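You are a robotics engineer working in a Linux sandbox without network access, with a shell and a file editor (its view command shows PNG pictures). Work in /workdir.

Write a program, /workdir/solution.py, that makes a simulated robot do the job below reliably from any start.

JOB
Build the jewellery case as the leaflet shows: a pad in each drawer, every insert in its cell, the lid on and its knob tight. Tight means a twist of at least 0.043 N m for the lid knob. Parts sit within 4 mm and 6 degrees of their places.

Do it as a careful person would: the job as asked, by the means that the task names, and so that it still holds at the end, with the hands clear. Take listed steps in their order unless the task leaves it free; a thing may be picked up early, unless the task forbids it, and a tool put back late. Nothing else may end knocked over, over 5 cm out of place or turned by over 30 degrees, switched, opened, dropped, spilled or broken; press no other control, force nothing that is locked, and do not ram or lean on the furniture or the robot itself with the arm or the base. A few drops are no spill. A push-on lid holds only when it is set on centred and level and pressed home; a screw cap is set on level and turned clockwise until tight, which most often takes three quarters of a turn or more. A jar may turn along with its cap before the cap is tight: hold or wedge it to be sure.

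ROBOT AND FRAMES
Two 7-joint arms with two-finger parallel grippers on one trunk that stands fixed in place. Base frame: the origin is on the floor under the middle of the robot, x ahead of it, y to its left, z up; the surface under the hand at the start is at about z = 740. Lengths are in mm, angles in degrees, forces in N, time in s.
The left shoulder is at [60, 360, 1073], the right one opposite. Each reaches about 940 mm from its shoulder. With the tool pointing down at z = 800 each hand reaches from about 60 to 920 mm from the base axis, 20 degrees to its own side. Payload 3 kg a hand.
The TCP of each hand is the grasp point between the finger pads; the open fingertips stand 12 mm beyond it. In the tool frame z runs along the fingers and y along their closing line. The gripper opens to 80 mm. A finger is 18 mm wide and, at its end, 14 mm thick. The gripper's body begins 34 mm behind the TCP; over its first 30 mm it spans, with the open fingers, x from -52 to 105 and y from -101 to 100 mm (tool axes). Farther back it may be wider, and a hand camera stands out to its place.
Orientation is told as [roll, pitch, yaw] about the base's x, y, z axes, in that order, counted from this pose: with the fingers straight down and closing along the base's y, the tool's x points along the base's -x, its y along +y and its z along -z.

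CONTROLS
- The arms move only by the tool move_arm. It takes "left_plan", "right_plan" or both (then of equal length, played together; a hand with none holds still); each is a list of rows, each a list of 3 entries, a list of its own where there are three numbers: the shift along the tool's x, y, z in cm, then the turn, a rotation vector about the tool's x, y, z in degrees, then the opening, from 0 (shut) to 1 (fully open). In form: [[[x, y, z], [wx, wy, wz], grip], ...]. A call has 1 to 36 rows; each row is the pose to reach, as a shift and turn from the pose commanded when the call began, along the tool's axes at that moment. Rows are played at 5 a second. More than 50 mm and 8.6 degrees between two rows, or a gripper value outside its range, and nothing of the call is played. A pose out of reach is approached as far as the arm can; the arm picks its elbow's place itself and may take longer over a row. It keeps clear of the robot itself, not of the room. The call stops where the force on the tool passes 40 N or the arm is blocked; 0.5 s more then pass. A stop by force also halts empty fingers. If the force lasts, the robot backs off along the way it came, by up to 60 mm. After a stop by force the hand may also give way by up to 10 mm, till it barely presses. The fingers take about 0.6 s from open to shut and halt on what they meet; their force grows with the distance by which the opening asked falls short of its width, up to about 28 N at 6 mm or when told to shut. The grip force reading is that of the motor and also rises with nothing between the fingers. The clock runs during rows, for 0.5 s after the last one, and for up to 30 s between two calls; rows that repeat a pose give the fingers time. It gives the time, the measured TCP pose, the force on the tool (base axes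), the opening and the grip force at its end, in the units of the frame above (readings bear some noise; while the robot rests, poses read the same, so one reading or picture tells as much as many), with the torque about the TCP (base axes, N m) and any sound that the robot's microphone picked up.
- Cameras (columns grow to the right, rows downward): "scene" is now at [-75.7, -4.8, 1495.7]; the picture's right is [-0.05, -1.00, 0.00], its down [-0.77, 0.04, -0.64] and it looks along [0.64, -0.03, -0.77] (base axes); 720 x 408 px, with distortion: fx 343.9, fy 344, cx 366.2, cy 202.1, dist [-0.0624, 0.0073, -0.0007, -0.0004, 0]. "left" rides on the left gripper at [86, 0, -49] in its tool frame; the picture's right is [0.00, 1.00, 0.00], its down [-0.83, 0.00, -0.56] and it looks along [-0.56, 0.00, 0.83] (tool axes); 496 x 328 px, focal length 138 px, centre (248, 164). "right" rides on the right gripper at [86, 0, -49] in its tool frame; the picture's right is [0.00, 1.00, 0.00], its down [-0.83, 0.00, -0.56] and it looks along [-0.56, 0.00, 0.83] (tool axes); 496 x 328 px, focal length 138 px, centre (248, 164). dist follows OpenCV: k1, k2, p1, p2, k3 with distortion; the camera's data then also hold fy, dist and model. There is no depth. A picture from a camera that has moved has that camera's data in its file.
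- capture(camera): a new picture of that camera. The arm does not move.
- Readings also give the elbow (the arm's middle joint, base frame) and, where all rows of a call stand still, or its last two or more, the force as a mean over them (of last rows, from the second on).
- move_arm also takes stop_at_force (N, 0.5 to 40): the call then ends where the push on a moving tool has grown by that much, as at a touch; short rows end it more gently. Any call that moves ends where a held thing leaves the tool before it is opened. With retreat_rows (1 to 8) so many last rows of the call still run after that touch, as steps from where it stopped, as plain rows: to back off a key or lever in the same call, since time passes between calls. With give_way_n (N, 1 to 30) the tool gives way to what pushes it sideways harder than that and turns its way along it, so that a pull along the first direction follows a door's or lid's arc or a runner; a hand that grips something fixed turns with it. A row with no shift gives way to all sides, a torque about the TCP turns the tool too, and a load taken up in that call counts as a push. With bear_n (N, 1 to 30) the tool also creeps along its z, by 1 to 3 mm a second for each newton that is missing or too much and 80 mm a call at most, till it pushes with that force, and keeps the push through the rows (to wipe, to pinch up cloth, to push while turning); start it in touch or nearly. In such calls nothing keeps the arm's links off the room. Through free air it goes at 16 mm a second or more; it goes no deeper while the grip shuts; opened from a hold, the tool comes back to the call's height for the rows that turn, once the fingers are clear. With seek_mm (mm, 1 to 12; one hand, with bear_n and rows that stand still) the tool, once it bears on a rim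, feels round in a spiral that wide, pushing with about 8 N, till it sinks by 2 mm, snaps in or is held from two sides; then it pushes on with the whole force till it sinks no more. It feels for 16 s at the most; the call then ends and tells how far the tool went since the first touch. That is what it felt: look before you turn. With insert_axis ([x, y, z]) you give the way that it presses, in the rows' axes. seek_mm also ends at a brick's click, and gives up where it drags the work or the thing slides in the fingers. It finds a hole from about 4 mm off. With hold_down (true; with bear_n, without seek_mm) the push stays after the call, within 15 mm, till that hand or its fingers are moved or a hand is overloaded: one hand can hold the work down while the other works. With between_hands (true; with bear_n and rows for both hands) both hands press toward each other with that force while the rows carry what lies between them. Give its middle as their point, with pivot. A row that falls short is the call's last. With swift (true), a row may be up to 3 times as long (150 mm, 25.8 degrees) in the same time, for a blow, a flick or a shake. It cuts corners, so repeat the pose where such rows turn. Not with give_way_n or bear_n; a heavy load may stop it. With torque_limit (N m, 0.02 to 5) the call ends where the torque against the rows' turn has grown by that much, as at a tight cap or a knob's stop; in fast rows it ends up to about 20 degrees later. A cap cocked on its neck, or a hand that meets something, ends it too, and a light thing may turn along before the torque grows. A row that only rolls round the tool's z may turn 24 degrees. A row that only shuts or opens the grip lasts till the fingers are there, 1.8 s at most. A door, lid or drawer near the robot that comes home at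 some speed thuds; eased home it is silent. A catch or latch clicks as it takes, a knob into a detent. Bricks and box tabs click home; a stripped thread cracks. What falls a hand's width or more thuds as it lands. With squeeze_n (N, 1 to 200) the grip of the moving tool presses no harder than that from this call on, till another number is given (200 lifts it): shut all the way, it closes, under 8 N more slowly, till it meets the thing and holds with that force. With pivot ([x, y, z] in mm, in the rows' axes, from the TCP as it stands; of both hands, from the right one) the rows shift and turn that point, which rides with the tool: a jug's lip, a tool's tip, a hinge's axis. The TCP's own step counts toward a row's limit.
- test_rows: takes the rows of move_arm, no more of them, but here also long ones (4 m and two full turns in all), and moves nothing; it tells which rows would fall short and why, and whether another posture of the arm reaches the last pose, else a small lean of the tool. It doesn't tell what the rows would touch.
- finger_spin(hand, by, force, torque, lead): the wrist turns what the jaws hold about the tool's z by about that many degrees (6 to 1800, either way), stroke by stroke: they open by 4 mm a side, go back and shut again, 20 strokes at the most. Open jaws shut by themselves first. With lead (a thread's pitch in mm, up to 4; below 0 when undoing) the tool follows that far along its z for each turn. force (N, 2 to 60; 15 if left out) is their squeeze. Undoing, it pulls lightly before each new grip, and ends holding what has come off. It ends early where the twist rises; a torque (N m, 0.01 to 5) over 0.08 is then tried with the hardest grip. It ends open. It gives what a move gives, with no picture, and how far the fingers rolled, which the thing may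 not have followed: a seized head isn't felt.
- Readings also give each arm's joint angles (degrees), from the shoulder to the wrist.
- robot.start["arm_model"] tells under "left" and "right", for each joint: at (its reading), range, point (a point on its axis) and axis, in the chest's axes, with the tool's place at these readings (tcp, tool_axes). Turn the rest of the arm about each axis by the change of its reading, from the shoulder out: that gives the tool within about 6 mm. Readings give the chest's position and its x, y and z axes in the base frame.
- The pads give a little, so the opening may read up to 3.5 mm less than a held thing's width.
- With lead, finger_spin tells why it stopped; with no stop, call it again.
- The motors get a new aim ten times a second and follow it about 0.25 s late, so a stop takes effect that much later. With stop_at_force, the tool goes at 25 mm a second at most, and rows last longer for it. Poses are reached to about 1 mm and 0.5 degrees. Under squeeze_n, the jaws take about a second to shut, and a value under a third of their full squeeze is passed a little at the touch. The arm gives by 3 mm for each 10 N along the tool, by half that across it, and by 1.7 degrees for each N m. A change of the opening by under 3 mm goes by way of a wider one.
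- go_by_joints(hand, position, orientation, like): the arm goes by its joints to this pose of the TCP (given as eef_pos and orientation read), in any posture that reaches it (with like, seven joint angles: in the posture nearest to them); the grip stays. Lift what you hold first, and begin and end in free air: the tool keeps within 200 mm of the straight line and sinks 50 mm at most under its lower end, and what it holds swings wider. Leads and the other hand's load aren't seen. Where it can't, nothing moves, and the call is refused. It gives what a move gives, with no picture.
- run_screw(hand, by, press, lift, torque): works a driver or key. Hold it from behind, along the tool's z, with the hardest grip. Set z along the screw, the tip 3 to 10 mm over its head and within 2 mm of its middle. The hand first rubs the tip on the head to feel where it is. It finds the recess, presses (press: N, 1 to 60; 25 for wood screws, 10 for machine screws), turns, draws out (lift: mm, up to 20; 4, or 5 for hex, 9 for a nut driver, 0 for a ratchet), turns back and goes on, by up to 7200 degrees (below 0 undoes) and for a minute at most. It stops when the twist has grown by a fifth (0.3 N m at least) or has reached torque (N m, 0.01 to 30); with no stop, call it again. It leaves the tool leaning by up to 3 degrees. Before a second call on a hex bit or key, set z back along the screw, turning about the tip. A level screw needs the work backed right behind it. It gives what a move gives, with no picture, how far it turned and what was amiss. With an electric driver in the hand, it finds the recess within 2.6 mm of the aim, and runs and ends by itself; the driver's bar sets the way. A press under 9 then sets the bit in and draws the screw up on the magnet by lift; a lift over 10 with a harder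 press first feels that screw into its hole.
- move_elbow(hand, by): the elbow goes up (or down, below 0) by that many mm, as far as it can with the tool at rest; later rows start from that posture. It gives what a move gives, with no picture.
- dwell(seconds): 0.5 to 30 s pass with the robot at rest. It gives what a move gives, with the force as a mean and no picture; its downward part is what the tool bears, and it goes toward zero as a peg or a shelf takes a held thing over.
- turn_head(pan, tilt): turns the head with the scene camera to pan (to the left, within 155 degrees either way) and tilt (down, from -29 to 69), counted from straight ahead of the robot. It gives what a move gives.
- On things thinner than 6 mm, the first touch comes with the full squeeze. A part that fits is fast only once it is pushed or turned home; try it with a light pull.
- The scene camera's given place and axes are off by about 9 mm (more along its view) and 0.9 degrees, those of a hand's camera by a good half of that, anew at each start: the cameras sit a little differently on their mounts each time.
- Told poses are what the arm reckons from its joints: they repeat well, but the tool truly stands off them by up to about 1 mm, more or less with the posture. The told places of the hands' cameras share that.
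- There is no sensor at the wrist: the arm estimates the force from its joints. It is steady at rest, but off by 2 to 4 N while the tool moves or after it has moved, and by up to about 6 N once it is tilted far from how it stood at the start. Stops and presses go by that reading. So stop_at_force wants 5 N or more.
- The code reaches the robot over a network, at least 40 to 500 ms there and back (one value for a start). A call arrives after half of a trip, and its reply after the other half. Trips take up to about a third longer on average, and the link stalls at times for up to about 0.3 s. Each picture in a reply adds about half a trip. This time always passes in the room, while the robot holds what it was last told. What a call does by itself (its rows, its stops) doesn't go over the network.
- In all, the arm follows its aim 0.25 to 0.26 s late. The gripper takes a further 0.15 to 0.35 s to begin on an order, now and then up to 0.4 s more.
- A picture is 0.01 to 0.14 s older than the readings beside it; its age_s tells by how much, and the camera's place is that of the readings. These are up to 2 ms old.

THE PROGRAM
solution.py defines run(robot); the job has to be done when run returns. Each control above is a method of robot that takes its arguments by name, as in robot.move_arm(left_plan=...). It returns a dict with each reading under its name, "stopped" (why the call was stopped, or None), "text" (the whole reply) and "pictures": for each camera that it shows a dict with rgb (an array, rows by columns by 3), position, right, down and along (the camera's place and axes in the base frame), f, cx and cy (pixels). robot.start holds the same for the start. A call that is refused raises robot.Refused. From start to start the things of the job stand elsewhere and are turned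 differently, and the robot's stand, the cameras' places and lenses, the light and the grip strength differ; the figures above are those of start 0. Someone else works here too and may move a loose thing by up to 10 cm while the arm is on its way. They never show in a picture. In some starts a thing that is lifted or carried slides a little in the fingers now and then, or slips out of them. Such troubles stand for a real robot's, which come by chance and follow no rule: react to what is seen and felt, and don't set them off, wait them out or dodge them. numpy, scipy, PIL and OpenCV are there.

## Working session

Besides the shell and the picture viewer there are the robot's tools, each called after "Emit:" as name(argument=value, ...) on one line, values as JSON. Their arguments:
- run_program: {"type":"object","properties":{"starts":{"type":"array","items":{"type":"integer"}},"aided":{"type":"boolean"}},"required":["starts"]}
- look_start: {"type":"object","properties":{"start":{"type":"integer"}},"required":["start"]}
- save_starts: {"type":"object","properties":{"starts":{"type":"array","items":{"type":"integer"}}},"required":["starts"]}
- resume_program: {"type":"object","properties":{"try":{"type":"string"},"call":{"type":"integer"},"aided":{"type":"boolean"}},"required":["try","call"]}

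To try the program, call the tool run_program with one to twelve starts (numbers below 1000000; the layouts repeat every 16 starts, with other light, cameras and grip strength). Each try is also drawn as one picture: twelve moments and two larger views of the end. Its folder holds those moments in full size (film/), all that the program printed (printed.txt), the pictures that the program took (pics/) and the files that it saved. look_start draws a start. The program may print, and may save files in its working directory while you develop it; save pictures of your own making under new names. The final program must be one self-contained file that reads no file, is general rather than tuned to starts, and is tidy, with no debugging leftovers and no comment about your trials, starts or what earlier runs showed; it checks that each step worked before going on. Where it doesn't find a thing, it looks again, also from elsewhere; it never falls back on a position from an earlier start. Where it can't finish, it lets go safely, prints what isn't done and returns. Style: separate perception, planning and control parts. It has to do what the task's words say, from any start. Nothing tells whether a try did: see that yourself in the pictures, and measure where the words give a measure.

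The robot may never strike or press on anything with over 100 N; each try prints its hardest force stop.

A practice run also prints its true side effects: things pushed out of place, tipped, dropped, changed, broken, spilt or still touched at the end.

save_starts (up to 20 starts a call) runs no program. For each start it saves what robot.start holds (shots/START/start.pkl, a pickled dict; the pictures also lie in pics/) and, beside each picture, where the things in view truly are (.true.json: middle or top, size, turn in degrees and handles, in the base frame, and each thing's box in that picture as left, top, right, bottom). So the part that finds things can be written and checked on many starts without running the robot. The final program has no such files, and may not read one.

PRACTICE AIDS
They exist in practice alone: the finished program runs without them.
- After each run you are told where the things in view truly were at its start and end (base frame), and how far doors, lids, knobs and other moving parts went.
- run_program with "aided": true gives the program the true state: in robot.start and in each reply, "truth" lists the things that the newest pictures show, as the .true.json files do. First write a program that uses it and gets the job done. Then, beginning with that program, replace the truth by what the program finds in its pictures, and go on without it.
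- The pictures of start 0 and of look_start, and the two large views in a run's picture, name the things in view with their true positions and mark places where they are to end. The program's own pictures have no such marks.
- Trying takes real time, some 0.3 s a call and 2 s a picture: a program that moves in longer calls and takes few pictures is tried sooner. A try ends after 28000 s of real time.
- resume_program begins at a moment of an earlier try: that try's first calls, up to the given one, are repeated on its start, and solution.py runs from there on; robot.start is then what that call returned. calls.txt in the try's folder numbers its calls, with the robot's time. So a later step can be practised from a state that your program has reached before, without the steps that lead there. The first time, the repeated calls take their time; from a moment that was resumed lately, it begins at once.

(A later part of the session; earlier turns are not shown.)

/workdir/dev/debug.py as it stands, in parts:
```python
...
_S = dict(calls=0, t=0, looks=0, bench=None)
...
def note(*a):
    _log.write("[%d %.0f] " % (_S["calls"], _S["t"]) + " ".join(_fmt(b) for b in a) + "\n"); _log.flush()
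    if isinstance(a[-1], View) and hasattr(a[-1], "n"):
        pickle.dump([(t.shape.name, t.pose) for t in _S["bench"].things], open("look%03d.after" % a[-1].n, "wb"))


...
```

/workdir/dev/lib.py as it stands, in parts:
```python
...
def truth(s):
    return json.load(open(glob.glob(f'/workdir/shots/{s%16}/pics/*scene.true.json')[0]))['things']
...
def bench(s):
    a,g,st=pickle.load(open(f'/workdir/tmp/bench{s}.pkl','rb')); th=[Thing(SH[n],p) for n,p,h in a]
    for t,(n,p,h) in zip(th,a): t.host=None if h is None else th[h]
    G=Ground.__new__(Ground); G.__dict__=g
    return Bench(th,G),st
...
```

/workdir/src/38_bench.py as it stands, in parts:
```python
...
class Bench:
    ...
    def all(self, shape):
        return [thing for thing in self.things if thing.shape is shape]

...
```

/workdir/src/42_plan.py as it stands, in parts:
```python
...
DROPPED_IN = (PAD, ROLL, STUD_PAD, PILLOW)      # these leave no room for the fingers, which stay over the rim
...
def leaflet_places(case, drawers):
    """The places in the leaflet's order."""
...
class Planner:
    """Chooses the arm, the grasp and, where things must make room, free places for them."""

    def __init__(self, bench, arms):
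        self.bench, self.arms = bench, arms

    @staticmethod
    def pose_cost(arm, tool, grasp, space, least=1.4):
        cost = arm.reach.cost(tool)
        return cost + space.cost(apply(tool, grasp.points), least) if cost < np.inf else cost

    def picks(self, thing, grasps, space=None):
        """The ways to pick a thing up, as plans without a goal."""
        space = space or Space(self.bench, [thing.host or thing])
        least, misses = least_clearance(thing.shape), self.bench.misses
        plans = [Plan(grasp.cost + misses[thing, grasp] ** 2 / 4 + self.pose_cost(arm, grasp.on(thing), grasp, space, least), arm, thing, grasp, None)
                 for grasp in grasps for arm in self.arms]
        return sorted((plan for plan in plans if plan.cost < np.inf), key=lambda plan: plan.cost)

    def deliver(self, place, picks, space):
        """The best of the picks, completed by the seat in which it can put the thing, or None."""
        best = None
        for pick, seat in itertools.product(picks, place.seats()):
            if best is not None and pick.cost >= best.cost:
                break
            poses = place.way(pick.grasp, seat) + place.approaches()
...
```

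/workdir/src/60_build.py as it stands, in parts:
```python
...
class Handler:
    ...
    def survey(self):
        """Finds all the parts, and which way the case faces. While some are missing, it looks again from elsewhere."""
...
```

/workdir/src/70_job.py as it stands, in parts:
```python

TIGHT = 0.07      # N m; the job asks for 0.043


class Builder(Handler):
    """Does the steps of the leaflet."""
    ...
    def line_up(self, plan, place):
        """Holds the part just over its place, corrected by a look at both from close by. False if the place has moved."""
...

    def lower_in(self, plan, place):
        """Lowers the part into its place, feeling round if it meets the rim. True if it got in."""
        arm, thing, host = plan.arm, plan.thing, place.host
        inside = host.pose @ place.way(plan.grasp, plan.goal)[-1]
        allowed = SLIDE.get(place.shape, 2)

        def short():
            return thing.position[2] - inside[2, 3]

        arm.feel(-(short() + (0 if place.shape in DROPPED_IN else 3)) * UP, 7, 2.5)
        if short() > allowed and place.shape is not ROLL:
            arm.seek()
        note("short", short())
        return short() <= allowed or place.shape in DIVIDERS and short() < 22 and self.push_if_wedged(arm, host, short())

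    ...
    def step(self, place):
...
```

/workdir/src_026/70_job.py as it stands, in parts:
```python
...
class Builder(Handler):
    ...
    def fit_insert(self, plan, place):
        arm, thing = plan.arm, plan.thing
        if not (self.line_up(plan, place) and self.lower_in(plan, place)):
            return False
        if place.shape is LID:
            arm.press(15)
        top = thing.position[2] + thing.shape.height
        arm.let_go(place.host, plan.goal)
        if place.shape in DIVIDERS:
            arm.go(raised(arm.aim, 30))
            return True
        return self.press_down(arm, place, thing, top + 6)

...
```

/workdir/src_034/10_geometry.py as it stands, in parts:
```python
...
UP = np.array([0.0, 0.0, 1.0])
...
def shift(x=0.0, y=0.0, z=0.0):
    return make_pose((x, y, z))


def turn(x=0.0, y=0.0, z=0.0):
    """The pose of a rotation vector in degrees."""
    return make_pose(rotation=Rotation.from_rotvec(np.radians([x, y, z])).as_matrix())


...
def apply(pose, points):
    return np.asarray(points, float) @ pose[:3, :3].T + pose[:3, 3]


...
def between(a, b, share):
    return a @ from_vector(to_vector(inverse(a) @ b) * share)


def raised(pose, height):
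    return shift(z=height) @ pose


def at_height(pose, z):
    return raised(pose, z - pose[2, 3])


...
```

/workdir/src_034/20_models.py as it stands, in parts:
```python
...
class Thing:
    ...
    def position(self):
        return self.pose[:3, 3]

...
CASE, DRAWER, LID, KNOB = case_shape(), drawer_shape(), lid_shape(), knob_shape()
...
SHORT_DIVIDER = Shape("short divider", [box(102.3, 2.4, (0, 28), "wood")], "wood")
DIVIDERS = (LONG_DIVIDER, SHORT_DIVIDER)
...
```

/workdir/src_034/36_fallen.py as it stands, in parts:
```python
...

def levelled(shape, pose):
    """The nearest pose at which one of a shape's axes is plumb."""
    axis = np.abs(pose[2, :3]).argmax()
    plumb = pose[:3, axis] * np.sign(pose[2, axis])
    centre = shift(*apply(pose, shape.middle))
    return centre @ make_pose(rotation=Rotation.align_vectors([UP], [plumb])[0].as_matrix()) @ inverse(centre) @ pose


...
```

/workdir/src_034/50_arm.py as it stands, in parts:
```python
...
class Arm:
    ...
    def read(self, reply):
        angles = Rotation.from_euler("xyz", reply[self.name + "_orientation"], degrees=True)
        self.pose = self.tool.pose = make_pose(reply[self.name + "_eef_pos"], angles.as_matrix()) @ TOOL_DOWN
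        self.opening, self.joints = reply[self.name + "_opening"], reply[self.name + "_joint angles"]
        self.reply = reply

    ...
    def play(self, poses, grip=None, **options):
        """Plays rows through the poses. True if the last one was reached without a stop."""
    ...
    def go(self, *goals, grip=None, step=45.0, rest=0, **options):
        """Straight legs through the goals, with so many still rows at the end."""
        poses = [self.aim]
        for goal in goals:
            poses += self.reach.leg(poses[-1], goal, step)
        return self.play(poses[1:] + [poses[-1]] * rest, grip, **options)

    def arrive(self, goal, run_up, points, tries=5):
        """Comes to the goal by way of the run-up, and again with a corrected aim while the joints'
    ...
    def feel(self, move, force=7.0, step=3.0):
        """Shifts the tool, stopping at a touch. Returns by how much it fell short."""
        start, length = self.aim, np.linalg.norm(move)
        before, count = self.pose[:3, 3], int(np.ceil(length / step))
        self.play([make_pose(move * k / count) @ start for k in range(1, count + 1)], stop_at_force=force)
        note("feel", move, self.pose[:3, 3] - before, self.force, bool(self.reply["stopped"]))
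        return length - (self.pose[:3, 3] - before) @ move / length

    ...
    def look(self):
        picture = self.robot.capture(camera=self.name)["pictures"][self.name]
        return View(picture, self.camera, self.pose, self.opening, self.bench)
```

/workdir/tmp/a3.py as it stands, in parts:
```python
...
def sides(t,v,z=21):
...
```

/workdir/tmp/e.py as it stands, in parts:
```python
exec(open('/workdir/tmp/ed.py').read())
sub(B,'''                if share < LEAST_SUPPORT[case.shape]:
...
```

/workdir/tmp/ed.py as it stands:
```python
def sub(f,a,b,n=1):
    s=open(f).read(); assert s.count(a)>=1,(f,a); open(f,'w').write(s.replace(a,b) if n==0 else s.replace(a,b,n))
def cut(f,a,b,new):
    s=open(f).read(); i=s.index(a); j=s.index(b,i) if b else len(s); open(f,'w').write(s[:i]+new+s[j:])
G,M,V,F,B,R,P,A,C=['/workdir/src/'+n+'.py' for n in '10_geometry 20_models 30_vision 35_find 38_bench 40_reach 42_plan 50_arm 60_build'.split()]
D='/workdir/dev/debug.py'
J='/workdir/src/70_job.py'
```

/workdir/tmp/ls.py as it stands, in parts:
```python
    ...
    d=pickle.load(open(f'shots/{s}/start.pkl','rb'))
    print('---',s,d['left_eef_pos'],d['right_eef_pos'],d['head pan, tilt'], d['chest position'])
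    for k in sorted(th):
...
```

View /workdir/tmp/o.png

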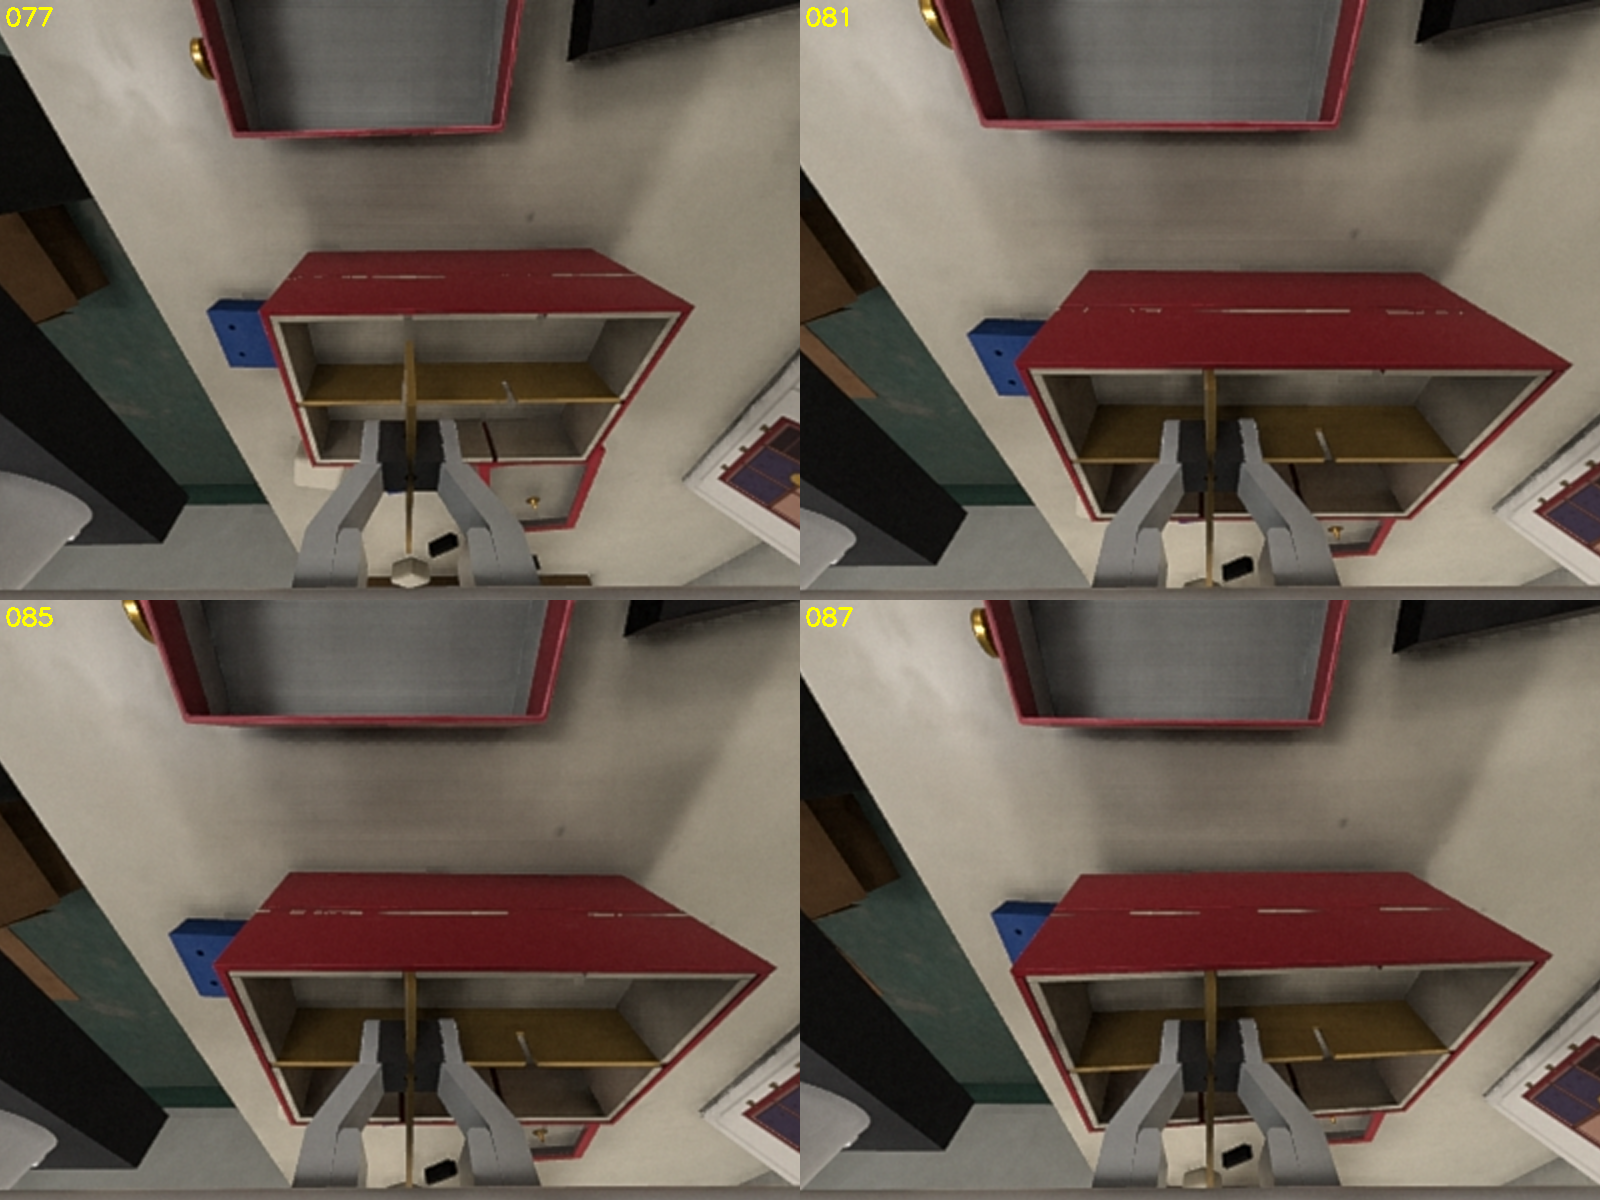

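```bash
cd /workdir; grep -n "DIVIDER" src/42_plan.py | head -30; grep -n "class Place" -A62 src/42_plan.py; cat dev/debug.py | head -120
```

```text
90:    if shape is LONG_DIVIDER:
92:    if shape is SHORT_DIVIDER:
178:    if shape in DIVIDERS:
207:    return -0.5 if shape in DIVIDERS else 1.4
210:SHAPES = (*CASES, DRAWER, PAD, LONG_DIVIDER, SHORT_DIVIDER, ROLL, STUD_PAD, PILLOW, LID, KNOB)
218:SLIDE = {LONG_DIVIDER: 8, SHORT_DIVIDER: 8, KNOB: 14}      # how far a part may have slid down unseen in the fingers
283:        elif self.shape in DIVIDERS:
301:    places += [Place("the long divider", LONG_DIVIDER, case, shift(z=TRAY_FLOOR), rim)]
302:    places += [Place("a short divider", SHORT_DIVIDER, case, standing(x, 0, TRAY_FLOOR, 90), rim) for x in (-SLOT_X, SLOT_X)]
561:            cost += min(plan.cost, 3) / 3 if plan else 6 if place.shape in DIVIDERS else 1.2
223:class Place:
224-    """Where a part belongs: its seat in a host, and the height of the rim over which it goes in.
225-
226-    A part that would topple if it rubbed on the wall at its seat goes in that far off it along y."""
227-
228-    def __init__(self, name, shape, host, seat, rim, off_wall=0.0):
229-        self.name, self.shape, self.host, self.seat, self.rim, self.off_wall = name, shape, host, seat, rim, off_wall
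230-        self.part, self.begun = None, None
231-
232-    def way(self, grasp, seat):
233-        """The part's poses in the host's frame, from just before it enters to where the fingers let go.
234-
235-        A drawer goes in with one corner first, is brought against that side of its bay and then turned straight."""
236-        if self.shape is DRAWER:
237-            side = -1 if seat[0, 3] > 0 else 1
238-            corner = shift(side * DRAWER_SIZE[0] / 2, DRAWER_SIZE[1] / 2)
239-            steps = [(-6, -3, 9), (6.5, -3, 9), (6.5, 1.5, 9), (7, 1.5, 0), (32, 0.7, 0)]
240-            return [seat @ shift(side * aside, depth - DRAWER_SIZE[1], 1.4) @ corner @ turn(z=side * yaw) @ inverse(corner)
241-                    for depth, aside, yaw in steps]
242-        depth = self.rim - seat[2, 3]
243-        release = raised(seat, depth + 1.2 - grasp.tips if self.shape in DROPPED_IN else 0)
244-        return [shift(y=self.off_wall) @ pose for pose in (raised(seat, depth + 7 + SLIDE.get(self.shape, 0) / 2), release)]
245-
246-    @property
247-    def headroom(self):
248-        """The height at which the fingertips clear the part even if it has stayed on the rim."""
249-        return self.host.position[2] + self.rim + self.shape.height + 6
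250-
251-    def approaches(self):
252-        """The poses in the host's frame round a drawer's threshold, at which the hand has to be able to take it."""
253-        offsets = [(-5, 16), (5, 16), (0, 45)] * (self.shape is DRAWER)
254-        return [shift(x, -DRAWER_SIZE[1] - y, -BAY_FLOOR) @ self.seat for x, y in offsets]
255-
256-    def drawn(self, out):
257-        """The seat of a drawer that stands out of its bay by so much. Past its middle, its front sinks to the table."""
258-        sill = shift(0, -CASE_SIZE[1] / 2, BAY_FLOOR)
259-        slope = np.degrees(np.arcsin(BAY_FLOOR / out)) if out > DRAWER_SIZE[1] / 2 + 2 else 0
260-        return sill @ turn(x=slope) @ inverse(sill) @ shift(y=-out) @ self.seat
261-
262-    def stands_out(self, pose):
263-        """By how much a drawer at that pose stands out of the bay."""
264-        return (self.seat - inverse(self.host.pose) @ pose)[1, 3]
265-
266-    def threshold(self):
267-        """Where a drawer stands on the table in front of its bay."""
268-        return self.host.pose @ shift(0, -DRAWER_SIZE[1] - 16, -BAY_FLOOR) @ self.seat
269-
270-    def is_ready_for(self, thing):
271-        return self.shape is not DRAWER or (np.abs(to_vector(shift(y=-6) @ inverse(self.threshold()) @ thing.pose)) < (8, 26, 2, 3, 3, 12)).all()
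272-
273-    def seat_of(self, thing):
274-        """The seat in or just over which a fallen part lies, or None."""
275-        pose = inverse(self.host.pose) @ thing.pose
276-        if self.shape is DRAWER:
277-            out = self.stands_out(thing.pose)
278-            return self.drawn(out) if -8 < out < DRAWER_SIZE[1] - 14 and close(pose, self.drawn(out), 8, 8) else None
279-        seat = min(self.seats(), key=lambda seat: gap(seat, pose)[1])
280-        offset = np.abs(apply(pose, self.shape.middle) - apply(seat, self.shape.middle))
281-        if self.shape is ROLL:
282-            fits = (offset < (5, 9, 17)).all() and abs(pose[0, 0]) > 0.9
283-        elif self.shape in DIVIDERS:
284-            fits = mismatch(self.shape, seat, pose) < 7
285-        elif self.shape is KNOB:


# ---- development only
import pickle, os, sys, types, io, time, traceback
np.set_printoptions(precision=2, suppress=True, linewidth=200)
_S = dict(calls=0, t=0, looks=0, bench=None)
_log = open("log.txt", "w")
_SHAPES = {s.name: s for s in (CASE, CLOSED_CASE, LID, KNOB, FULL_RACK, DRAWER, PAD, ROLL, STUD_PAD, PILLOW, RACK, LONG_DIVIDER, SHORT_DIVIDER)}


def _fmt(a):
    if isinstance(a, Thing): return a.shape.name
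    if isinstance(a, View): return "v%d" % getattr(a, "n", -1)
    if isinstance(a, (float, np.floating)): return "%.2f" % a
    if isinstance(a, (tuple, list)): return "(" + ",".join(_fmt(b) for b in a) + ")"
    return str(a)


def _told(reply):
    return [l[:230] for l in reply["text"].split("\n") if l and not l.startswith(("left_", "right_", "chest", "head", "t:"))]


def note(*a):
    _log.write("[%d %.0f] " % (_S["calls"], _S["t"]) + " ".join(_fmt(b) for b in a) + "\n"); _log.flush()
    if isinstance(a[-1], View) and hasattr(a[-1], "n"):
        pickle.dump([(t.shape.name, t.pose) for t in _S["bench"].things], open("look%03d.after" % a[-1].n, "wb"))


class _Proxy:
    def __init__(self, robot): self._r, self.start, self.Refused = robot, robot.start, robot.Refused
    def __getattr__(self, name):
        def call(**kw):
            reply = getattr(self._r, name)(**kw)
            _S["calls"] += 1; _S["t"] = reply.get("t", _S["t"]); _S["reply"] = reply
            if reply.get("stopped") and name != "finger_spin" and "stop_at_force" not in kw: note("STOPPED", reply["stopped"])
            if "passed its limit" in reply["text"]: note("LIMIT", name, [k for k in kw], reply.get("stopped"), [reply[a + "_wrist_force"] for a in ("left", "right")], [reply[a + "_joint angles"] for a in ("left", "right")], [reply[a + "_eef_pos"] for a in ("left", "right")], [reply[a + "_elbow"] for a in ("left", "right")])
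            extra = [l for l in reply["text"].split("\n") if l.lower().startswith(("sound", "heard", "micro"))]
            if extra: note("SOUND", *extra)
            return reply
        return call


Arm.force = property(lambda self: np.array(self.reply[self.name + "_wrist_force"], float))
_look = Arm.look
def _dev_look(self):
    view = _look(self); view.n = _S["looks"]; _S["looks"] += 1
    things = [(t.shape.name, t.pose) for t in _S["bench"].things]
    note("JOINTS", self.name, [int(j) for j in self.joints])
    pickle.dump(dict(pic=_S["reply"]["pictures"][self.name], pose=self.pose, op=self.opening, arm=self.name, cam=dict(self.camera.__dict__),
                     things=things, hosts=[None if t.host is None else _S['bench'].things.index(t.host) if t.host in _S['bench'].things else -1 for t in _S['bench'].things], call=_S["calls"], truth=_S["reply"].get("truth")), open("look%03d.pkl" % view.n, "wb"))
    truth = _S["reply"].get("truth")
    if truth and self.load is not None:
        t = self.load; mid = apply(t.pose, (t.shape.vertices.min(axis=0) + t.shape.vertices.max(axis=0)) / 2)
        items = truth["things"] if isinstance(truth, dict) else truth
        best = min((i for i in items if "centre" in i), key=lambda i: np.linalg.norm(mid - i["centre"]))
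        if np.linalg.norm(mid - best["centre"]) < 25:
            note("TRUE", best["name"], "tool-axes", (best["centre"] - mid) @ self.pose[:3, :3], "yaw", wrap(best.get("yaw", 0) - yaw_of(t.pose), 90), "tilt", best.get("tilt"))
    return view
Arm.look = _dev_look


class _P(pickle.Pickler):
    def persistent_id(self, o):
        if isinstance(o, _Proxy): return "robot"
        if isinstance(o, type) and o.__name__ == "Refused": return "robot"
        if isinstance(o, Shape) and o.name in _SHAPES: return o.name
        if isinstance(o, type) and globals().get(o.__name__) is o and o.__module__ == __name__: return "class " + o.__name__


def checkpoint(builder):
    note("CHECKPOINT")
    for arm in builder.arms: arm.reply = {k: v for k, v in arm.reply.items() if k != "pictures"}
    _P(open("state%d.pkl" % _S["calls"], "wb")).dump((builder, _S["calls"], _S["looks"]))


def run(robot):
    robot = _Proxy(robot)
    if "arm_model" not in robot.start or robot.start["t"] > 0:
        class U(pickle.Unpickler):
            def persistent_load(self, i): return robot if i == "robot" else globals()[i[6:]] if i.startswith("class ") else _SHAPES[i]
        builder, _S["calls"], _S["looks"] = U(open("/workdir/runs/" + min(RESUME, key=lambda r: abs(r[0] - robot.start["t"]))[1] + ".pkl", "rb")).load()
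    else:
        builder = Builder(robot)
    _S["bench"] = builder.bench
    if builder.places and builder.places[-1].host.shape is LID:
        lid = builder.places[-1].host; builder.places[-1] = leaflet_places(builder.case, [])[-1]
        if lid.host is builder.case: builder.bench.close_case(lid)
    t0 = time.process_time()
    try:
        builder.refusal = robot.Refused; builder.__dict__.setdefault("knocks", 0); builder.__dict__.setdefault("obstacle", None); builder.bench.__dict__.setdefault("doubts", collections.Counter()); builder.bench.__dict__.setdefault("blocked", collections.deque(maxlen=3)); builder.__dict__.setdefault("pressed", set()); builder.bench.__dict__.setdefault("misses", collections.Counter()); [(a.reach.__dict__.setdefault("missed", []), a.__dict__.setdefault("load_in_doubt", False)) for a in builder.arms]
        globals().get("experiment", Builder.build)(builder)
    except Exception:
        note("EXC", traceback.format_exc()[-900:]); print(traceback.format_exc().strip().split("\n")[-1][-100:])
    if "experiment" not in globals(): builder.withdraw()
    note("cpu", time.process_time() - t0)
```

```bash
cd /workdir; sed -n 84,100p src/42_plan.py; sed -n 206,222p src/42_plan.py; grep -n "def leg" -A16 src/40_reach.py; cat mk.sh; sed -n 1,12p runs/040_start11/log.txt | cut -c1-200; grep -c . runs/040_start11/log.txt; for s in 2 3 5 9 12 15; do tail -12 runs/040_start$s/log.txt | grep -v "^ " | head -3 | cut -c1-150; done
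```

```text
def fitting_grasps(shape):
    """The grasps with which a part can be put in its place."""
    if shape is PAD:
        return [Grasp((0, y, 6), yaw, shape.size[0], cost=abs(y) / 20) for y in (0, -15, 15) for yaw in (90, 270)]
    if shape is DRAWER:
        return [Grasp((0, -2, 16), 90, DRAWER_SIZE[0], pitch=-8)]
    if shape is LONG_DIVIDER:
        return [Grasp((0, 0, 12.5), yaw, 2.4) for yaw in (0, 180)]
    if shape is SHORT_DIVIDER:
        return [Grasp((x, 0, 12.5), yaw, 2.4) for x in (-20, 20) for yaw in (0, 180)]
    if shape is ROLL:
        return [Grasp((0, 0, 6), yaw, shape.size[0]) for yaw in (90, 270)]
    if shape in (STUD_PAD, PILLOW):
        return block_grasps(shape, 6 + (shape is PILLOW))
    if shape is LID:
        return [Grasp((0, 0, 13.6), yaw, 5, cost=0.5 * bool(yaw % 180)) for yaw in range(0, 360, 30)]
    if shape is KNOB:
    """How near the fingertips may come to the table. A flat divider is pinched with them all but on it."""
    return -0.5 if shape in DIVIDERS else 1.4


SHAPES = (*CASES, DRAWER, PAD, LONG_DIVIDER, SHORT_DIVIDER, ROLL, STUD_PAD, PILLOW, LID, KNOB)
FITTING_GRASPS = {shape: fitting_grasps(shape) for shape in SHAPES}
MOVING_GRASPS = {shape: moving_grasps(shape) for shape in SHAPES}
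SHOVES = {shape: shoves(shape) for shape in SHAPES}
DRAWER_FRONT_GRASP = Grasp((0, -41, 17), 90, DRAWER_SIZE[0], pitch=-8)
PITCHES = (-38, -25, -12, 0, 15, 30, 42, 50, 60)
DROPPED_IN = (PAD, ROLL, STUD_PAD, PILLOW)      # these leave no room for the fingers, which stay over the rim
SQUEEZE = {DRAWER: 9, PILLOW: 6}                # in N; other parts bear the whole grip
SLIDE = {LONG_DIVIDER: 8, SHORT_DIVIDER: 8, KNOB: 14}      # how far a part may have slid down unseen in the fingers
DROOP = {DRAWER: 16, PAD: 8}                    # how much lower an end of a part may come to hang on the way
PINCH = 7                                       # in N, for a divider that is held from edge to edge


63:    def leg(self, start, goal, step=45.0):
64-        """Rows on a straight line that speed up and slow down gently, turning the way the wrist allows."""
65-        yaws = [self.wrist_turn(pose) + self.bearing(pose) + self.wrist_middle for pose in (start, goal)]
66-        ends = np.array([np.r_[to_vector(turn(z=-yaw) @ pose @ TOOL_DOWN)[3:5], yaw, pose[:3, 3]]
67-                         for yaw, pose in zip(yaws, (start, goal))])
68-        change = ends[1] - ends[0]
69-        count = int(np.ceil(max(np.linalg.norm(change[3:]) / step, np.linalg.norm(change[:3]) / 7.5, 1)))
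70-        speeds = np.convolve(np.ones(count), np.ones(min(count, 3)))
71-        states = ends[0] + np.cumsum(speeds)[:, None] / speeds.sum() * change
72-        return [standing(*state[3:], state[2]) @ turn(*state[:2]) @ TOOL_DOWN for state in states]
#!/bin/bash
cd /workdir; cat src/*.py dev/debug.py $@ > solution.py; python -c "
import py_compile;py_compile.compile('solution.py',doraise=True)"; date
[4 10] JOINTS left (20,10,-2,122,-13,47,97)
[6 14] JOINTS left (13,21,8,95,2,77,20)
[8 18] JOINTS left (-2,13,-1,105,0,75,-3)
[10 23] JOINTS left (0,8,10,125,-2,46,-76)
[12 28] JOINTS left (-4,6,17,131,-7,32,-160)
[15 35] JOINTS right (16,10,2,122,-14,47,98)
[17 39] JOINTS right (9,21,13,95,1,77,21)
[19 42] JOINTS right (-6,13,2,105,-1,75,-2)
[21 47] JOINTS right (-3,9,15,125,-3,46,-76)
[23 52] JOINTS right (-8,6,21,131,-8,32,-159)
[23 52] site 14 1.50 ([ 540. -120.],0.00)
[25 84] JOINTS right (2,25,25,117,-16,39,-156)
122
StopIteration

[23 46] cpu 32.66
StopIteration

[23 50] cpu 32.84
StopIteration

[23 48] cpu 33.50
StopIteration

[23 47] cpu 31.80
StopIteration

[23 48] cpu 32.84
StopIteration

[23 49] cpu 31.57
```

```bash
cd /workdir; cp -r src src_040; python - <<'E'
exec(open('/workdir/tmp/ed.py').read())
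sub(J,'''        arm.feel(-(short() + (0 if place.shape in DROPPED_IN else 3)) * UP, 7, 2.5)
''','''        if place.shape in DIVIDERS:
            self.find_slots(arm, thing, host.position[2] + place.rim)
        arm.feel(-(short() + (0 if place.shape in DROPPED_IN else 3)) * UP, 7, 2.5)
''')
sub(J,'''    def lower_in(self, plan, place):
''','''    @staticmethod
    def find_slots(arm, divider, rim):
        """Lowers a divider past the rim, swinging its ends to both sides.

        An end that stayed on the rim wouldn't be felt: the divider would turn in the fingers till it jammed."""
        level = raised(arm.aim, rim - divider.position[2])
        lever = np.abs(apply(divider.seat, divider.shape.vertices)[:, 0]).max()
        rows = [raised(level, -depth) @ turn(z=np.degrees(aside / lever)) for depth, aside in SWING]
        arm.play([between(arm.aim, rows[0], share) for share in (0.25, 0.5, 0.75)] + rows, stop_at_force=10)

    def lower_in(self, plan, place):
''')
sub(J,'''TIGHT = 0.07      # N m; the job asks for 0.043
''','''TIGHT = 0.07      # N m; the job asks for 0.043
SWING = [(1.2, 0), (1.8, 0.8), (2.4, 1.8), (3, 2.8), (3.3, 2.8), (3.6, 0.8), (4.2, -0.8), (4.8, -1.8), (5.4, -2.8), (5.7, -2.8),
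         (6, -1.2), (6.5, 0), (7, 0)]      # a divider's depth under the rim, and how far its end is swung aside there
''')
E
cat > dev/e9.py <<'E'

def experiment(b):
    b.survey(); b.case = b.bench.all(CASE)[0]
    places = leaflet_places(b.case, b.bench.all(DRAWER)); b.places = places[6:] + places[:6]
    Builder.needs_lane = lambda self: False
    key = int(abs(b.arms[0].robot.start["left_eef_pos"][0] * 10 + b.arms[0].robot.start["left_eef_pos"][1] * 70))
    rng = np.random.default_rng(key); low = Builder.lower_in; slots = Builder.find_slots
    def tilt(arm):
        arm.look(); t = arm.load; truth = _S["reply"]["truth"]; items = truth["things"] if isinstance(truth, dict) else truth
        best = min((i for i in items if "centre" in i and i["name"] == t.shape.name), key=lambda i: np.linalg.norm(t.centre - i["centre"]))
        return best.get("tilt") or 0
    def lower_in(self, plan, place):
        arm, t, host = plan.arm, plan.thing, place.host; rim = host.position[2] + place.rim
        xs = apply(t.seat, t.shape.vertices)[:, 0]; length = np.ptp(xs)
        for k in range({0: 3, 1: 6, 2: 0}[b.places.index(place)]):
            pivot = xs[np.argmin(np.abs(xs))] if t.shape is SHORT_DIVIDER else rng.choice([-80, 80])
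            e = rng.choice([-1, 1]) * rng.uniform(1.3, 3.0); swing = k % 3 != 1
            goal = arm.pose @ shift(x=pivot) @ turn(z=np.degrees(e / length)) @ shift(x=-pivot)
            top = arm.aim
            arm.arrive(goal, 10 * UP, apply(t.seat, t.shape.vertices))
            if swing: slots(arm, t, rim)
            else: arm.feel(-(t.position[2] - rim + 7) * UP, 10, 2.5)
            stopped = bool(arm.reply["stopped"]); a = tilt(arm); z = None; c = None
            if a < 5:
                arm.feel(-(t.position[2] - rim + 30 + 3) * UP, 7, 2.5); z = t.position[2] - rim + 30; c = tilt(arm)
            note("TRIAL", t, "e", e, "swing", swing, "stopped", stopped, "tilt", a, "short", z, "tilt", c)
            arm.go(at_height(arm.aim, top[2, 3]), step=10)
            if a >= 5 or c > 1:
                arm.go(top @ shift(y=12), rest=1); arm.feel(-18 * UP, 7, 2.5); arm.go(at_height(arm.aim, top[2, 3]))
                note("levelled", tilt(arm))
            if not self.line_up(plan, place): return False
        return low(self, plan, place)
    Builder.lower_in = lower_in
    for place in b.places[:3]:
        for _ in range(20):
            try: b.step(place)
            except Setback as why: note("SETBACK", why)
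            if place.part is not None: break
E
./mk.sh dev/e9.py
```

```text
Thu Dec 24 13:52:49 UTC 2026
```

Emit:
run_program(starts=[7,11,2,5], aided=true)

```text
start 7: the program ran to its end; ended at 318 s after 133 calls; force stops 4, the hardest at 45 N; side effects: jc long is still touched; picture: runs/041_start7/film.png
truly, at the start (base frame, mm): jewellery case middle [664.0, -50.0, 774.0], turned -179.0 degrees; small drawer middle [666.0, 68.0, 755.0], turned 94.0 degrees; drawer pad middle [821.0, -60.0, 748.0], turned 54.0 degrees; small drawer middle [564.0, 209.0, 755.0], turned 172.0 degrees; drawer pad middle [814.0, 110.0, 748.0], turned -167.0 degrees; small drawer middle [691.0, 220.0, 755.0], turned 0.0 degrees; drawer pad middle [854.0, 298.0, 748.0], turned -124.0 degrees; long divider middle [695.0, 411.0, 759.0], turned 27.0 degrees; short divider middle [710.0, 383.0, 759.0], turned 27.0 degrees; short divider middle [725.0, 354.0, 759.0], turned 27.0 degrees; ring roll middle [583.0, -483.0, 748.0], turned -69.0 degrees; ring roll middle [648.0, -146.0, 748.0], turned 92.0 degrees; ring roll middle [674.0, -444.0, 748.0], turned -29.0 degrees; watch pillow middle [560.0, -258.0, 753.0], turned 107.0 degrees; stud pad middle [594.0, -170.0, 748.0], turned 97.0 degrees; watch pillow middle [567.0, -389.0, 753.0], turned -97.0 degrees
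truly, at the end (base frame, mm): jewellery case middle [550.0, 391.0, 774.0], turned 30.0 degrees; small drawer middle [666.0, 68.0, 755.0], turned 94.0 degrees; drawer pad middle [821.0, -60.0, 748.0], turned 54.0 degrees; small drawer middle [544.0, 481.0, 755.0], turned 121.0 degrees; drawer pad middle [814.0, 110.0, 748.0], turned -167.0 degrees; small drawer middle [691.0, 220.0, 755.0], turned 0.0 degrees; drawer pad middle [854.0, 298.0, 748.0], turned -124.0 degrees; long divider middle [556.0, 403.0, 808.0], turned 22.0 degrees; short divider middle [710.0, 383.0, 759.0], turned 27.0 degrees; short divider middle [725.0, 354.0, 759.0], turned 27.0 degrees; ring roll middle [583.0, -483.0, 748.0], turned -69.0 degrees; ring roll middle [648.0, -146.0, 748.0], turned 92.0 degrees; ring roll middle [674.0, -444.0, 748.0], turned -29.0 degrees; watch pillow middle [560.0, -258.0, 753.0], turned 107.0 degrees; stud pad middle [594.0, -170.0, 748.0], turned 97.0 degrees; watch pillow middle [567.0, -389.0, 753.0], turned -97.0 degrees
<run_path>.Stuck: the left arm runs into something that isn't seen

start 11: the program ran to its end; ended at 1688 s after 795 calls; force stops 2, the hardest at 40 N; side effects: none; picture: runs/041_start11/film.png
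truly, at the start (base frame, mm): jewellery case middle [653.0, -131.0, 774.0], turned -165.0 degrees; small drawer middle [493.0, 16.0, 755.0], turned -89.0 degrees; drawer pad middle [628.0, 46.0, 748.0], turned -80.0 degrees; small drawer middle [480.0, 106.0, 755.0], turned -87.0 degrees; drawer pad middle [729.0, 39.0, 748.0], turned -177.0 degrees; small drawer middle [428.0, 181.0, 755.0], turned -94.0 degrees; drawer pad middle [751.0, 211.0, 748.0], turned 3.0 degrees; long divider middle [550.0, 317.0, 759.0], turned -8.0 degrees; short divider middle [546.0, 285.0, 759.0], turned -8.0 degrees; short divider middle [542.0, 254.0, 759.0], turned -8.0 degrees; ring roll middle [431.0, -433.0, 748.0], turned 121.0 degrees; ring roll middle [568.0, -487.0, 748.0], turned -128.0 degrees; ring roll middle [700.0, -566.0, 748.0], turned -168.0 degrees; watch pillow middle [432.0, -268.0, 753.0], turned 76.0 degrees; stud pad middle [512.0, -296.0, 748.0], turned -76.0 degrees; watch pillow middle [523.0, -582.0, 753.0], turned 42.0 degrees
truly, at the end (base frame, mm): jewellery case middle [609.0, -135.0, 774.0], turned -178.0 degrees; small drawer middle [474.0, 25.0, 755.0], turned -93.0 degrees; drawer pad middle [628.0, 46.0, 748.0], turned -80.0 degrees; small drawer middle [480.0, 106.0, 755.0], turned -87.0 degrees; drawer pad middle [729.0, 39.0, 748.0], turned -177.0 degrees; small drawer middle [428.0, 181.0, 755.0], turned -94.0 degrees; drawer pad middle [751.0, 211.0, 748.0], turned 3.0 degrees; long divider middle [609.0, -135.0, 793.0], turned -178.0 degrees; short divider middle [583.0, -135.0, 793.0], turned 92.0 degrees; short divider middle [635.0, -133.0, 793.0], turned -88.0 degrees; ring roll middle [430.0, -497.0, 748.0], turned 114.0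 degrees; ring roll middle [568.0, -487.0, 748.0], turned -128.0 degrees; ring roll middle [700.0, -566.0, 748.0], turned -168.0 degrees; watch pillow middle [432.0, -268.0, 753.0], turned 76.0 degrees; stud pad middle [512.0, -296.0, 748.0], turned -76.0 degrees; watch pillow middle [523.0, -582.0, 753.0], turned 42.0 degrees

start 2: the program ran to its end; ended at 572 s after 291 calls; force stops 0; side effects: none; picture: runs/041_start2/film.png
truly, at the start (base frame, mm): jewellery case middle [752.0, 15.0, 774.0], turned 171.0 degrees; small drawer middle [496.0, 66.0, 755.0], turned 115.0 degrees; drawer pad middle [630.0, 166.0, 748.0], turned -90.0 degrees; small drawer middle [501.0, 194.0, 755.0], turned -88.0 degrees; drawer pad middle [575.0, -124.0, 748.0], turned 152.0 degrees; small drawer middle [539.0, 297.0, 755.0], turned -97.0 degrees; drawer pad middle [802.0, 175.0, 748.0], turned 140.0 degrees; long divider middle [667.0, 429.0, 759.0], turned -3.0 degrees; short divider middle [665.0, 397.0, 759.0], turned -3.0 degrees; short divider middle [663.0, 365.0, 759.0], turned -3.0 degrees; ring roll middle [449.0, -491.0, 748.0], turned -78.0 degrees; ring roll middle [767.0, -393.0, 748.0], turned -104.0 degrees; ring roll middle [441.0, -195.0, 748.0], turned 121.0 degrees; watch pillow middle [607.0, -427.0, 753.0], turned 170.0 degrees; stud pad middle [451.0, -35.0, 748.0], turned 33.0 degrees; watch pillow middle [547.0, -255.0, 753.0], turned -99.0 degrees
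truly, at the end (base frame, mm): jewellery case middle [500.0, 47.0, 774.0], turned -102.0 degrees; small drawer middle [705.0, 260.0, 755.0], turned 90.0 degrees; drawer pad middle [630.0, 166.0, 748.0], turned -90.0 degrees; small drawer middle [501.0, 194.0, 755.0], turned -88.0 degrees; drawer pad middle [575.0, -124.0, 748.0], turned 152.0 degrees; small drawer middle [539.0, 297.0, 755.0], turned -97.0 degrees; drawer pad middle [802.0, 175.0, 748.0], turned 140.0 degrees; long divider middle [500.0, 47.0, 793.0], turned -102.0 degrees; short divider middle [506.0, 73.0, 793.0], turned -12.0 degrees; short divider middle [495.0, 21.0, 793.0], turned -13.0 degrees; ring roll middle [449.0, -491.0, 748.0], turned -78.0 degrees; ring roll middle [767.0, -393.0, 748.0], turned -104.0 degrees; ring roll middle [441.0, -195.0, 748.0], turned 121.0 degrees; watch pillow middle [607.0, -427.0, 753.0], turned 170.0 degrees; stud pad middle [460.0, -294.0, 748.0], turned 90.0 degrees; watch pillow middle [547.0, -255.0, 753.0], turned -99.0 degrees

start 5: the program ran to its end; ended at 1211 s after 643 calls; force stops 0; side effects: none; picture: runs/041_start5/film.png
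truly, at the start (base frame, mm): jewellery case middle [768.0, 106.0, 774.0], turned 85.0 degrees; small drawer middle [622.0, 205.0, 755.0], turned 72.0 degrees; drawer pad middle [699.0, 403.0, 748.0], turned 44.0 degrees; small drawer middle [493.0, 295.0, 755.0], turned -92.0 degrees; drawer pad middle [754.0, 275.0, 748.0], turned 133.0 degrees; small drawer middle [533.0, 371.0, 755.0], turned -86.0 degrees; drawer pad middle [598.0, 50.0, 748.0], turned 111.0 degrees; long divider middle [520.0, 527.0, 759.0], turned 9.0 degrees; short divider middle [525.0, 496.0, 759.0], turned 9.0 degrees; short divider middle [530.0, 464.0, 759.0], turned 9.0 degrees; ring roll middle [518.0, -250.0, 748.0], turned 162.0 degrees; ring roll middle [804.0, -367.0, 748.0], turned 136.0 degrees; ring roll middle [553.0, -70.0, 748.0], turned -113.0 degrees; watch pillow middle [463.0, 112.0, 753.0], turned 49.0 degrees; stud pad middle [481.0, -96.0, 748.0], turned -39.0 degrees; watch pillow middle [491.0, -176.0, 753.0], turned -168.0 degrees
truly, at the end (base frame, mm): jewellery case middle [498.0, 94.0, 774.0], turned -110.0 degrees; small drawer middle [622.0, 205.0, 755.0], turned 72.0 degrees; drawer pad middle [699.0, 403.0, 748.0], turned 44.0 degrees; small drawer middle [493.0, 295.0, 755.0], turned -92.0 degrees; drawer pad middle [754.0, 275.0, 748.0], turned 133.0 degrees; small drawer middle [533.0, 371.0, 755.0], turned -86.0 degrees; drawer pad middle [640.0, -26.0, 748.0], turned 0.0 degrees; long divider middle [498.0, 94.0, 793.0], turned -110.0 degrees; short divider middle [507.0, 119.0, 793.0], turned 160.0 degrees; short divider middle [489.0, 69.0, 793.0], turned -20.0 degrees; ring roll middle [518.0, -250.0, 748.0], turned 162.0 degrees; ring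 roll middle [804.0, -367.0, 748.0], turned 136.0 degrees; ring roll middle [553.0, -70.0, 748.0], turned -113.0 degrees; watch pillow middle [640.0, 305.0, 753.0], turned -120.0 degrees; stud pad middle [481.0, -96.0, 748.0], turned -39.0 degrees; watch pillow middle [491.0, -176.0, 753.0], turned -168.0 degrees
```

```bash
cd /workdir; for s in 7 11 2 5; do echo == $s; grep "TRIAL\|levelled\|WEDGED\|LIMIT\|SETBACK\|excess\|DROPPED\|\] short \|seek" runs/041_start$s/log.txt | cut -c1-130 | head -48; done
```

```text
== 7
[53 142] TRIAL long divider e -2.67 swing True stopped False tilt 4 short 18.29 tilt 8
[58 149] levelled 7
[71 173] TRIAL long divider e 1.78 swing False stopped False tilt 8 short None tilt None
[76 179] levelled 8
[87 200] TRIAL long divider e 1.84 swing True stopped False tilt 8 short None tilt None
[92 207] levelled 8
[99 238] seek [523.2   1.1 817.6] [2.5 6.3 8. ] (left joints allow a turn about the tool's z of: [190.0, -210.0],the left tool wen
[100 239] short 14.46
[103 248] LIMIT move_arm (left_plan) stopped in row 24 (left hand): the force on the tool passed its limit at 40 N (the readings a
[103 248] SETBACK the left arm didn't get there
[104 250] LIMIT move_arm (left_plan) stopped in row 9 (left hand): the force on the tool passed its limit at 40 N (the readings ar
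[104 250] SETBACK the left arm didn't get there
[105 255] LIMIT move_arm (left_plan) stopped in row 18 (left hand): the force on the tool passed its limit at 40 N (the readings a
[105 255] SETBACK the left arm didn't get there
[133 318] LIMIT move_arm (left_plan) stopped in row 11 (left hand): the force on the tool passed its limit at 45 N (the readings a
== 11
[58 149] TRIAL long divider e 2.83 swing True stopped False tilt 1 short -0.01 tilt 0
[73 174] TRIAL long divider e 1.68 swing False stopped False tilt 2 short 17.20 tilt 7
[78 181] levelled 2
[94 211] TRIAL long divider e 1.89 swing True stopped False tilt 2 short -0.51 tilt 0
[104 232] short -0.82
[108 241] excess long divider 0.08
[126 279] TRIAL short divider e 2.14 swing True stopped False tilt 1 short 0.38 tilt 1
[139 300] TRIAL short divider e 1.81 swing False stopped False tilt 2 short 13.58 tilt 6
[144 307] levelled 6
[156 336] SETBACK the case no longer stands where it did
[188 416] SETBACK the case no longer stands where it did
[255 584] TRIAL short divider e 2.66 swing True stopped False tilt 1 short 0.58 tilt 1
[271 612] TRIAL short divider e 1.33 swing False stopped False tilt 1 short 0.98 tilt 1
[282 632] TRIAL short divider e 2.40 swing True stopped False tilt 2 short 1.18 tilt 1
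[293 652] TRIAL short divider e 2.17 swing True stopped False tilt 2 short 1.05 tilt 1
[305 672] TRIAL short divider e -2.57 swing False stopped False tilt 3 short 15.26 tilt 10
[310 678] levelled 9
[319 695] TRIAL short divider e -2.33 swing True stopped False tilt 9 short None tilt None
[324 701] levelled 9
[331 722] seek [ 563.4 -111.7  810.6] [0.  1.9 1.7] (left joints allow a turn about the tool's z of: [190.0, -190.0],the left tool
[331 722] short 8.21
[373 814] TRIAL short divider e -2.13 swing True stopped False tilt 0 short 0.41 tilt 0
[386 835] TRIAL short divider e 2.55 swing False stopped False tilt 4 short 18.08 tilt 7
[391 842] levelled 7
[422 919] LIMIT move_arm (right_plan,stop_at_force) stopped in row 5 (right hand): the force on the tool passed its limit at 40 N 
[450 980] TRIAL short divider e -2.78 swing True stopped False tilt 1 short 0.63 tilt 1
[463 1000] TRIAL short divider e -2.96 swing False stopped False tilt 3 short 14.27 tilt 10
[468 1007] levelled 8
[479 1026] TRIAL short divider e -1.71 swing True stopped False tilt 9 short None tilt None
[484 1032] levelled 9
[491 1044] TRIAL short divider e -1.83 swing True stopped False tilt 8 short None tilt None
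[496 1051] levelled 9
[509 1073] TRIAL short divider e -2.18 swing False stopped False tilt 9 short None tilt None
[514 1079] levelled 9
[523 1096] TRIAL short divider e 1.36 swing True stopped False tilt 9 short None tilt None
[528 1102] levelled 9
[538 1139] seek [575.3 -99.6 807.6] [-3.2 -1.   7.6] (left joints allow a turn about the tool's z of: [190.0, -190.0],the left too
[539 1140] short 5.25
[544 1150] excess short divider 17.84
[595 1276] LIMIT move_arm (right_plan,stop_at_force) stopped in row 5 (right hand): the force on the tool passed its limit at 40 N
[625 1341] TRIAL short divider e -2.59 swing True stopped False tilt 0 short 0.52 tilt 0
[637 1361] TRIAL short divider e -2.92 swing False stopped False tilt 4 short 16.20 tilt 10
[642 1369] levelled 8
[695 1488] TRIAL short divider e 2.11 swing True stopped False tilt 1 short 0.69 tilt 1
[708 1511] TRIAL short divider e 1.74 swing False stopped False tilt 0 short 0.69 tilt 0
[720 1532] TRIAL short divider e -2.76 swing True stopped False tilt 1 short 0.94 tilt 1
[735 1560] TRIAL short divider e -2.02 swing True stopped False tilt 1 short 1.24 tilt 1
[748 1583] TRIAL short divider e 1.76 swing False stopped False tilt 1 short 0.99 tilt 1
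== 2
[113 257] TRIAL long divider e 2.56 swing True stopped True tilt 0 short 0.20 tilt 0
[128 279] TRIAL long divider e -2.02 swing False stopped True tilt 1 short 20.70 tilt 6
[133 285] levelled 5
[144 303] TRIAL long divider e 2.66 swing True stopped False tilt 5 short None tilt None
[149 308] levelled 5
[158 339] seek [503.2  50.3 802. ] [-3.1 -2.4  8.7] (left joints allow a turn about the tool's z of: [180.0, -230.0],the left tool
[159 340] short -0.41
[163 349] excess long divider 0.89
[183 386] TRIAL short divider e 1.67 swing True stopped False tilt 0 short 0.65 tilt 0
[199 410] TRIAL short divider e -1.59 swing False stopped False tilt 0 short 0.39 tilt 0
[208 425] TRIAL short divider e -2.47 swing True stopped False tilt 0 short 0.39 tilt 0
[223 450] TRIAL short divider e 1.55 swing True stopped False tilt 1 short 0.56 tilt 1
[240 475] TRIAL short divider e 2.64 swing False stopped True tilt 1 short 25.13 tilt 4
[245 480] levelled 3
[254 492] TRIAL short divider e 1.73 swing True stopped False tilt 4 short 20.57 tilt 7
[259 498] levelled 5
[266 526] seek [486.5  77.5 809.9] [ 4.9 -0.3  8.4] (left joints allow a turn about the tool's z of: [270.0, -140.0],the left tool
[267 527] short 6.90
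[272 535] excess short divider 0.47
[286 563] short -0.06
[290 571] excess short divider 0.67
== 5
[83 199] TRIAL long divider e -1.46 swing True stopped False tilt 0 short 0.50 tilt 0
[97 222] TRIAL long divider e -1.50 swing False stopped False tilt 0 short 0.50 tilt 0
[111 244] TRIAL long divider e -2.85 swing True stopped True tilt 0 short 28.70 tilt 0
[121 264] short 0.29
[125 272] excess long divider 0.69
[144 310] TRIAL short divider e 2.27 swing True stopped False tilt 1 short 0.83 tilt 1
[161 336] TRIAL short divider e -2.81 swing False stopped False tilt 3 short 16.80 tilt 10
[166 343] levelled 8
[177 362] TRIAL short divider e 2.49 swing True stopped False tilt 9 short None tilt None
[182 368] levelled 9
[193 387] TRIAL short divider e 2.00 swing True stopped False tilt 9 short None tilt None
[198 393] levelled 9
[207 407] TRIAL short divider e -2.41 swing False stopped False tilt 9 short None tilt None
[212 412] levelled 9
[222 430] TRIAL short divider e -1.40 swing True stopped False tilt 9 short None tilt None
[227 436] levelled 10
[236 455] seek [493.5 113.7 811.3] [0.3 1.  2.4] (left joints allow a turn about the tool's z of: [250.0, -160.0],the left tool we
[236 455] short 8.60
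[281 548] TRIAL short divider e 2.39 swing True stopped False tilt 1 short 0.69 tilt 1
[295 570] TRIAL short divider e -1.70 swing False stopped False tilt 2 short 16.08 tilt 9
[300 576] levelled 7
[345 669] TRIAL short divider e 1.77 swing True stopped False tilt 2 short 3.60 tilt 2
[350 675] levelled 2
[360 688] TRIAL short divider e -2.60 swing False stopped True tilt 0 short 29.70 tilt 0
[377 716] TRIAL short divider e -2.78 swing True stopped True tilt 1 short 19.10 tilt 9
[382 722] levelled 9
[391 738] TRIAL short divider e 2.67 swing True stopped False tilt 9 short None tilt None
[396 744] levelled 9
[406 759] TRIAL short divider e -1.61 swing False stopped False tilt 9 short None tilt None
[411 765] levelled 9
[424 788] TRIAL short divider e 2.13 swing True stopped False tilt 9 short None tilt None
[429 794] levelled 9
[437 821] seek [492.8 125.8 814. ] [-1.1  1.5  0.9] (left joints allow a turn about the tool's z of: [260.0, -160.0],the left tool
[437 821] short 10.93
[523 1010] TRIAL short divider e 1.99 swing True stopped True tilt 4 short 29.80 tilt 4
[528 1016] levelled 3
[541 1037] TRIAL short divider e -2.87 swing False stopped True tilt 5 short None tilt None
[546 1043] levelled 3
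[562 1068] TRIAL short divider e 2.16 swing True stopped True tilt 4 short 29.95 tilt 4
[567 1074] levelled 2
[576 1085] TRIAL short divider e 2.22 swing True stopped True tilt 3 short 29.96 tilt 3
[581 1090] levelled 2
[597 1117] TRIAL short divider e -2.54 swing False stopped False tilt 2 short 2.24 tilt 0
[611 1141] TRIAL short divider e -2.91 swing True stopped False tilt 0 short 1.90 tilt 0
[618 1156] short 1.75
[622 1164] excess short divider 0.68
[638 1202] short -2.55
[642 1210] excess short divider 0.68
```

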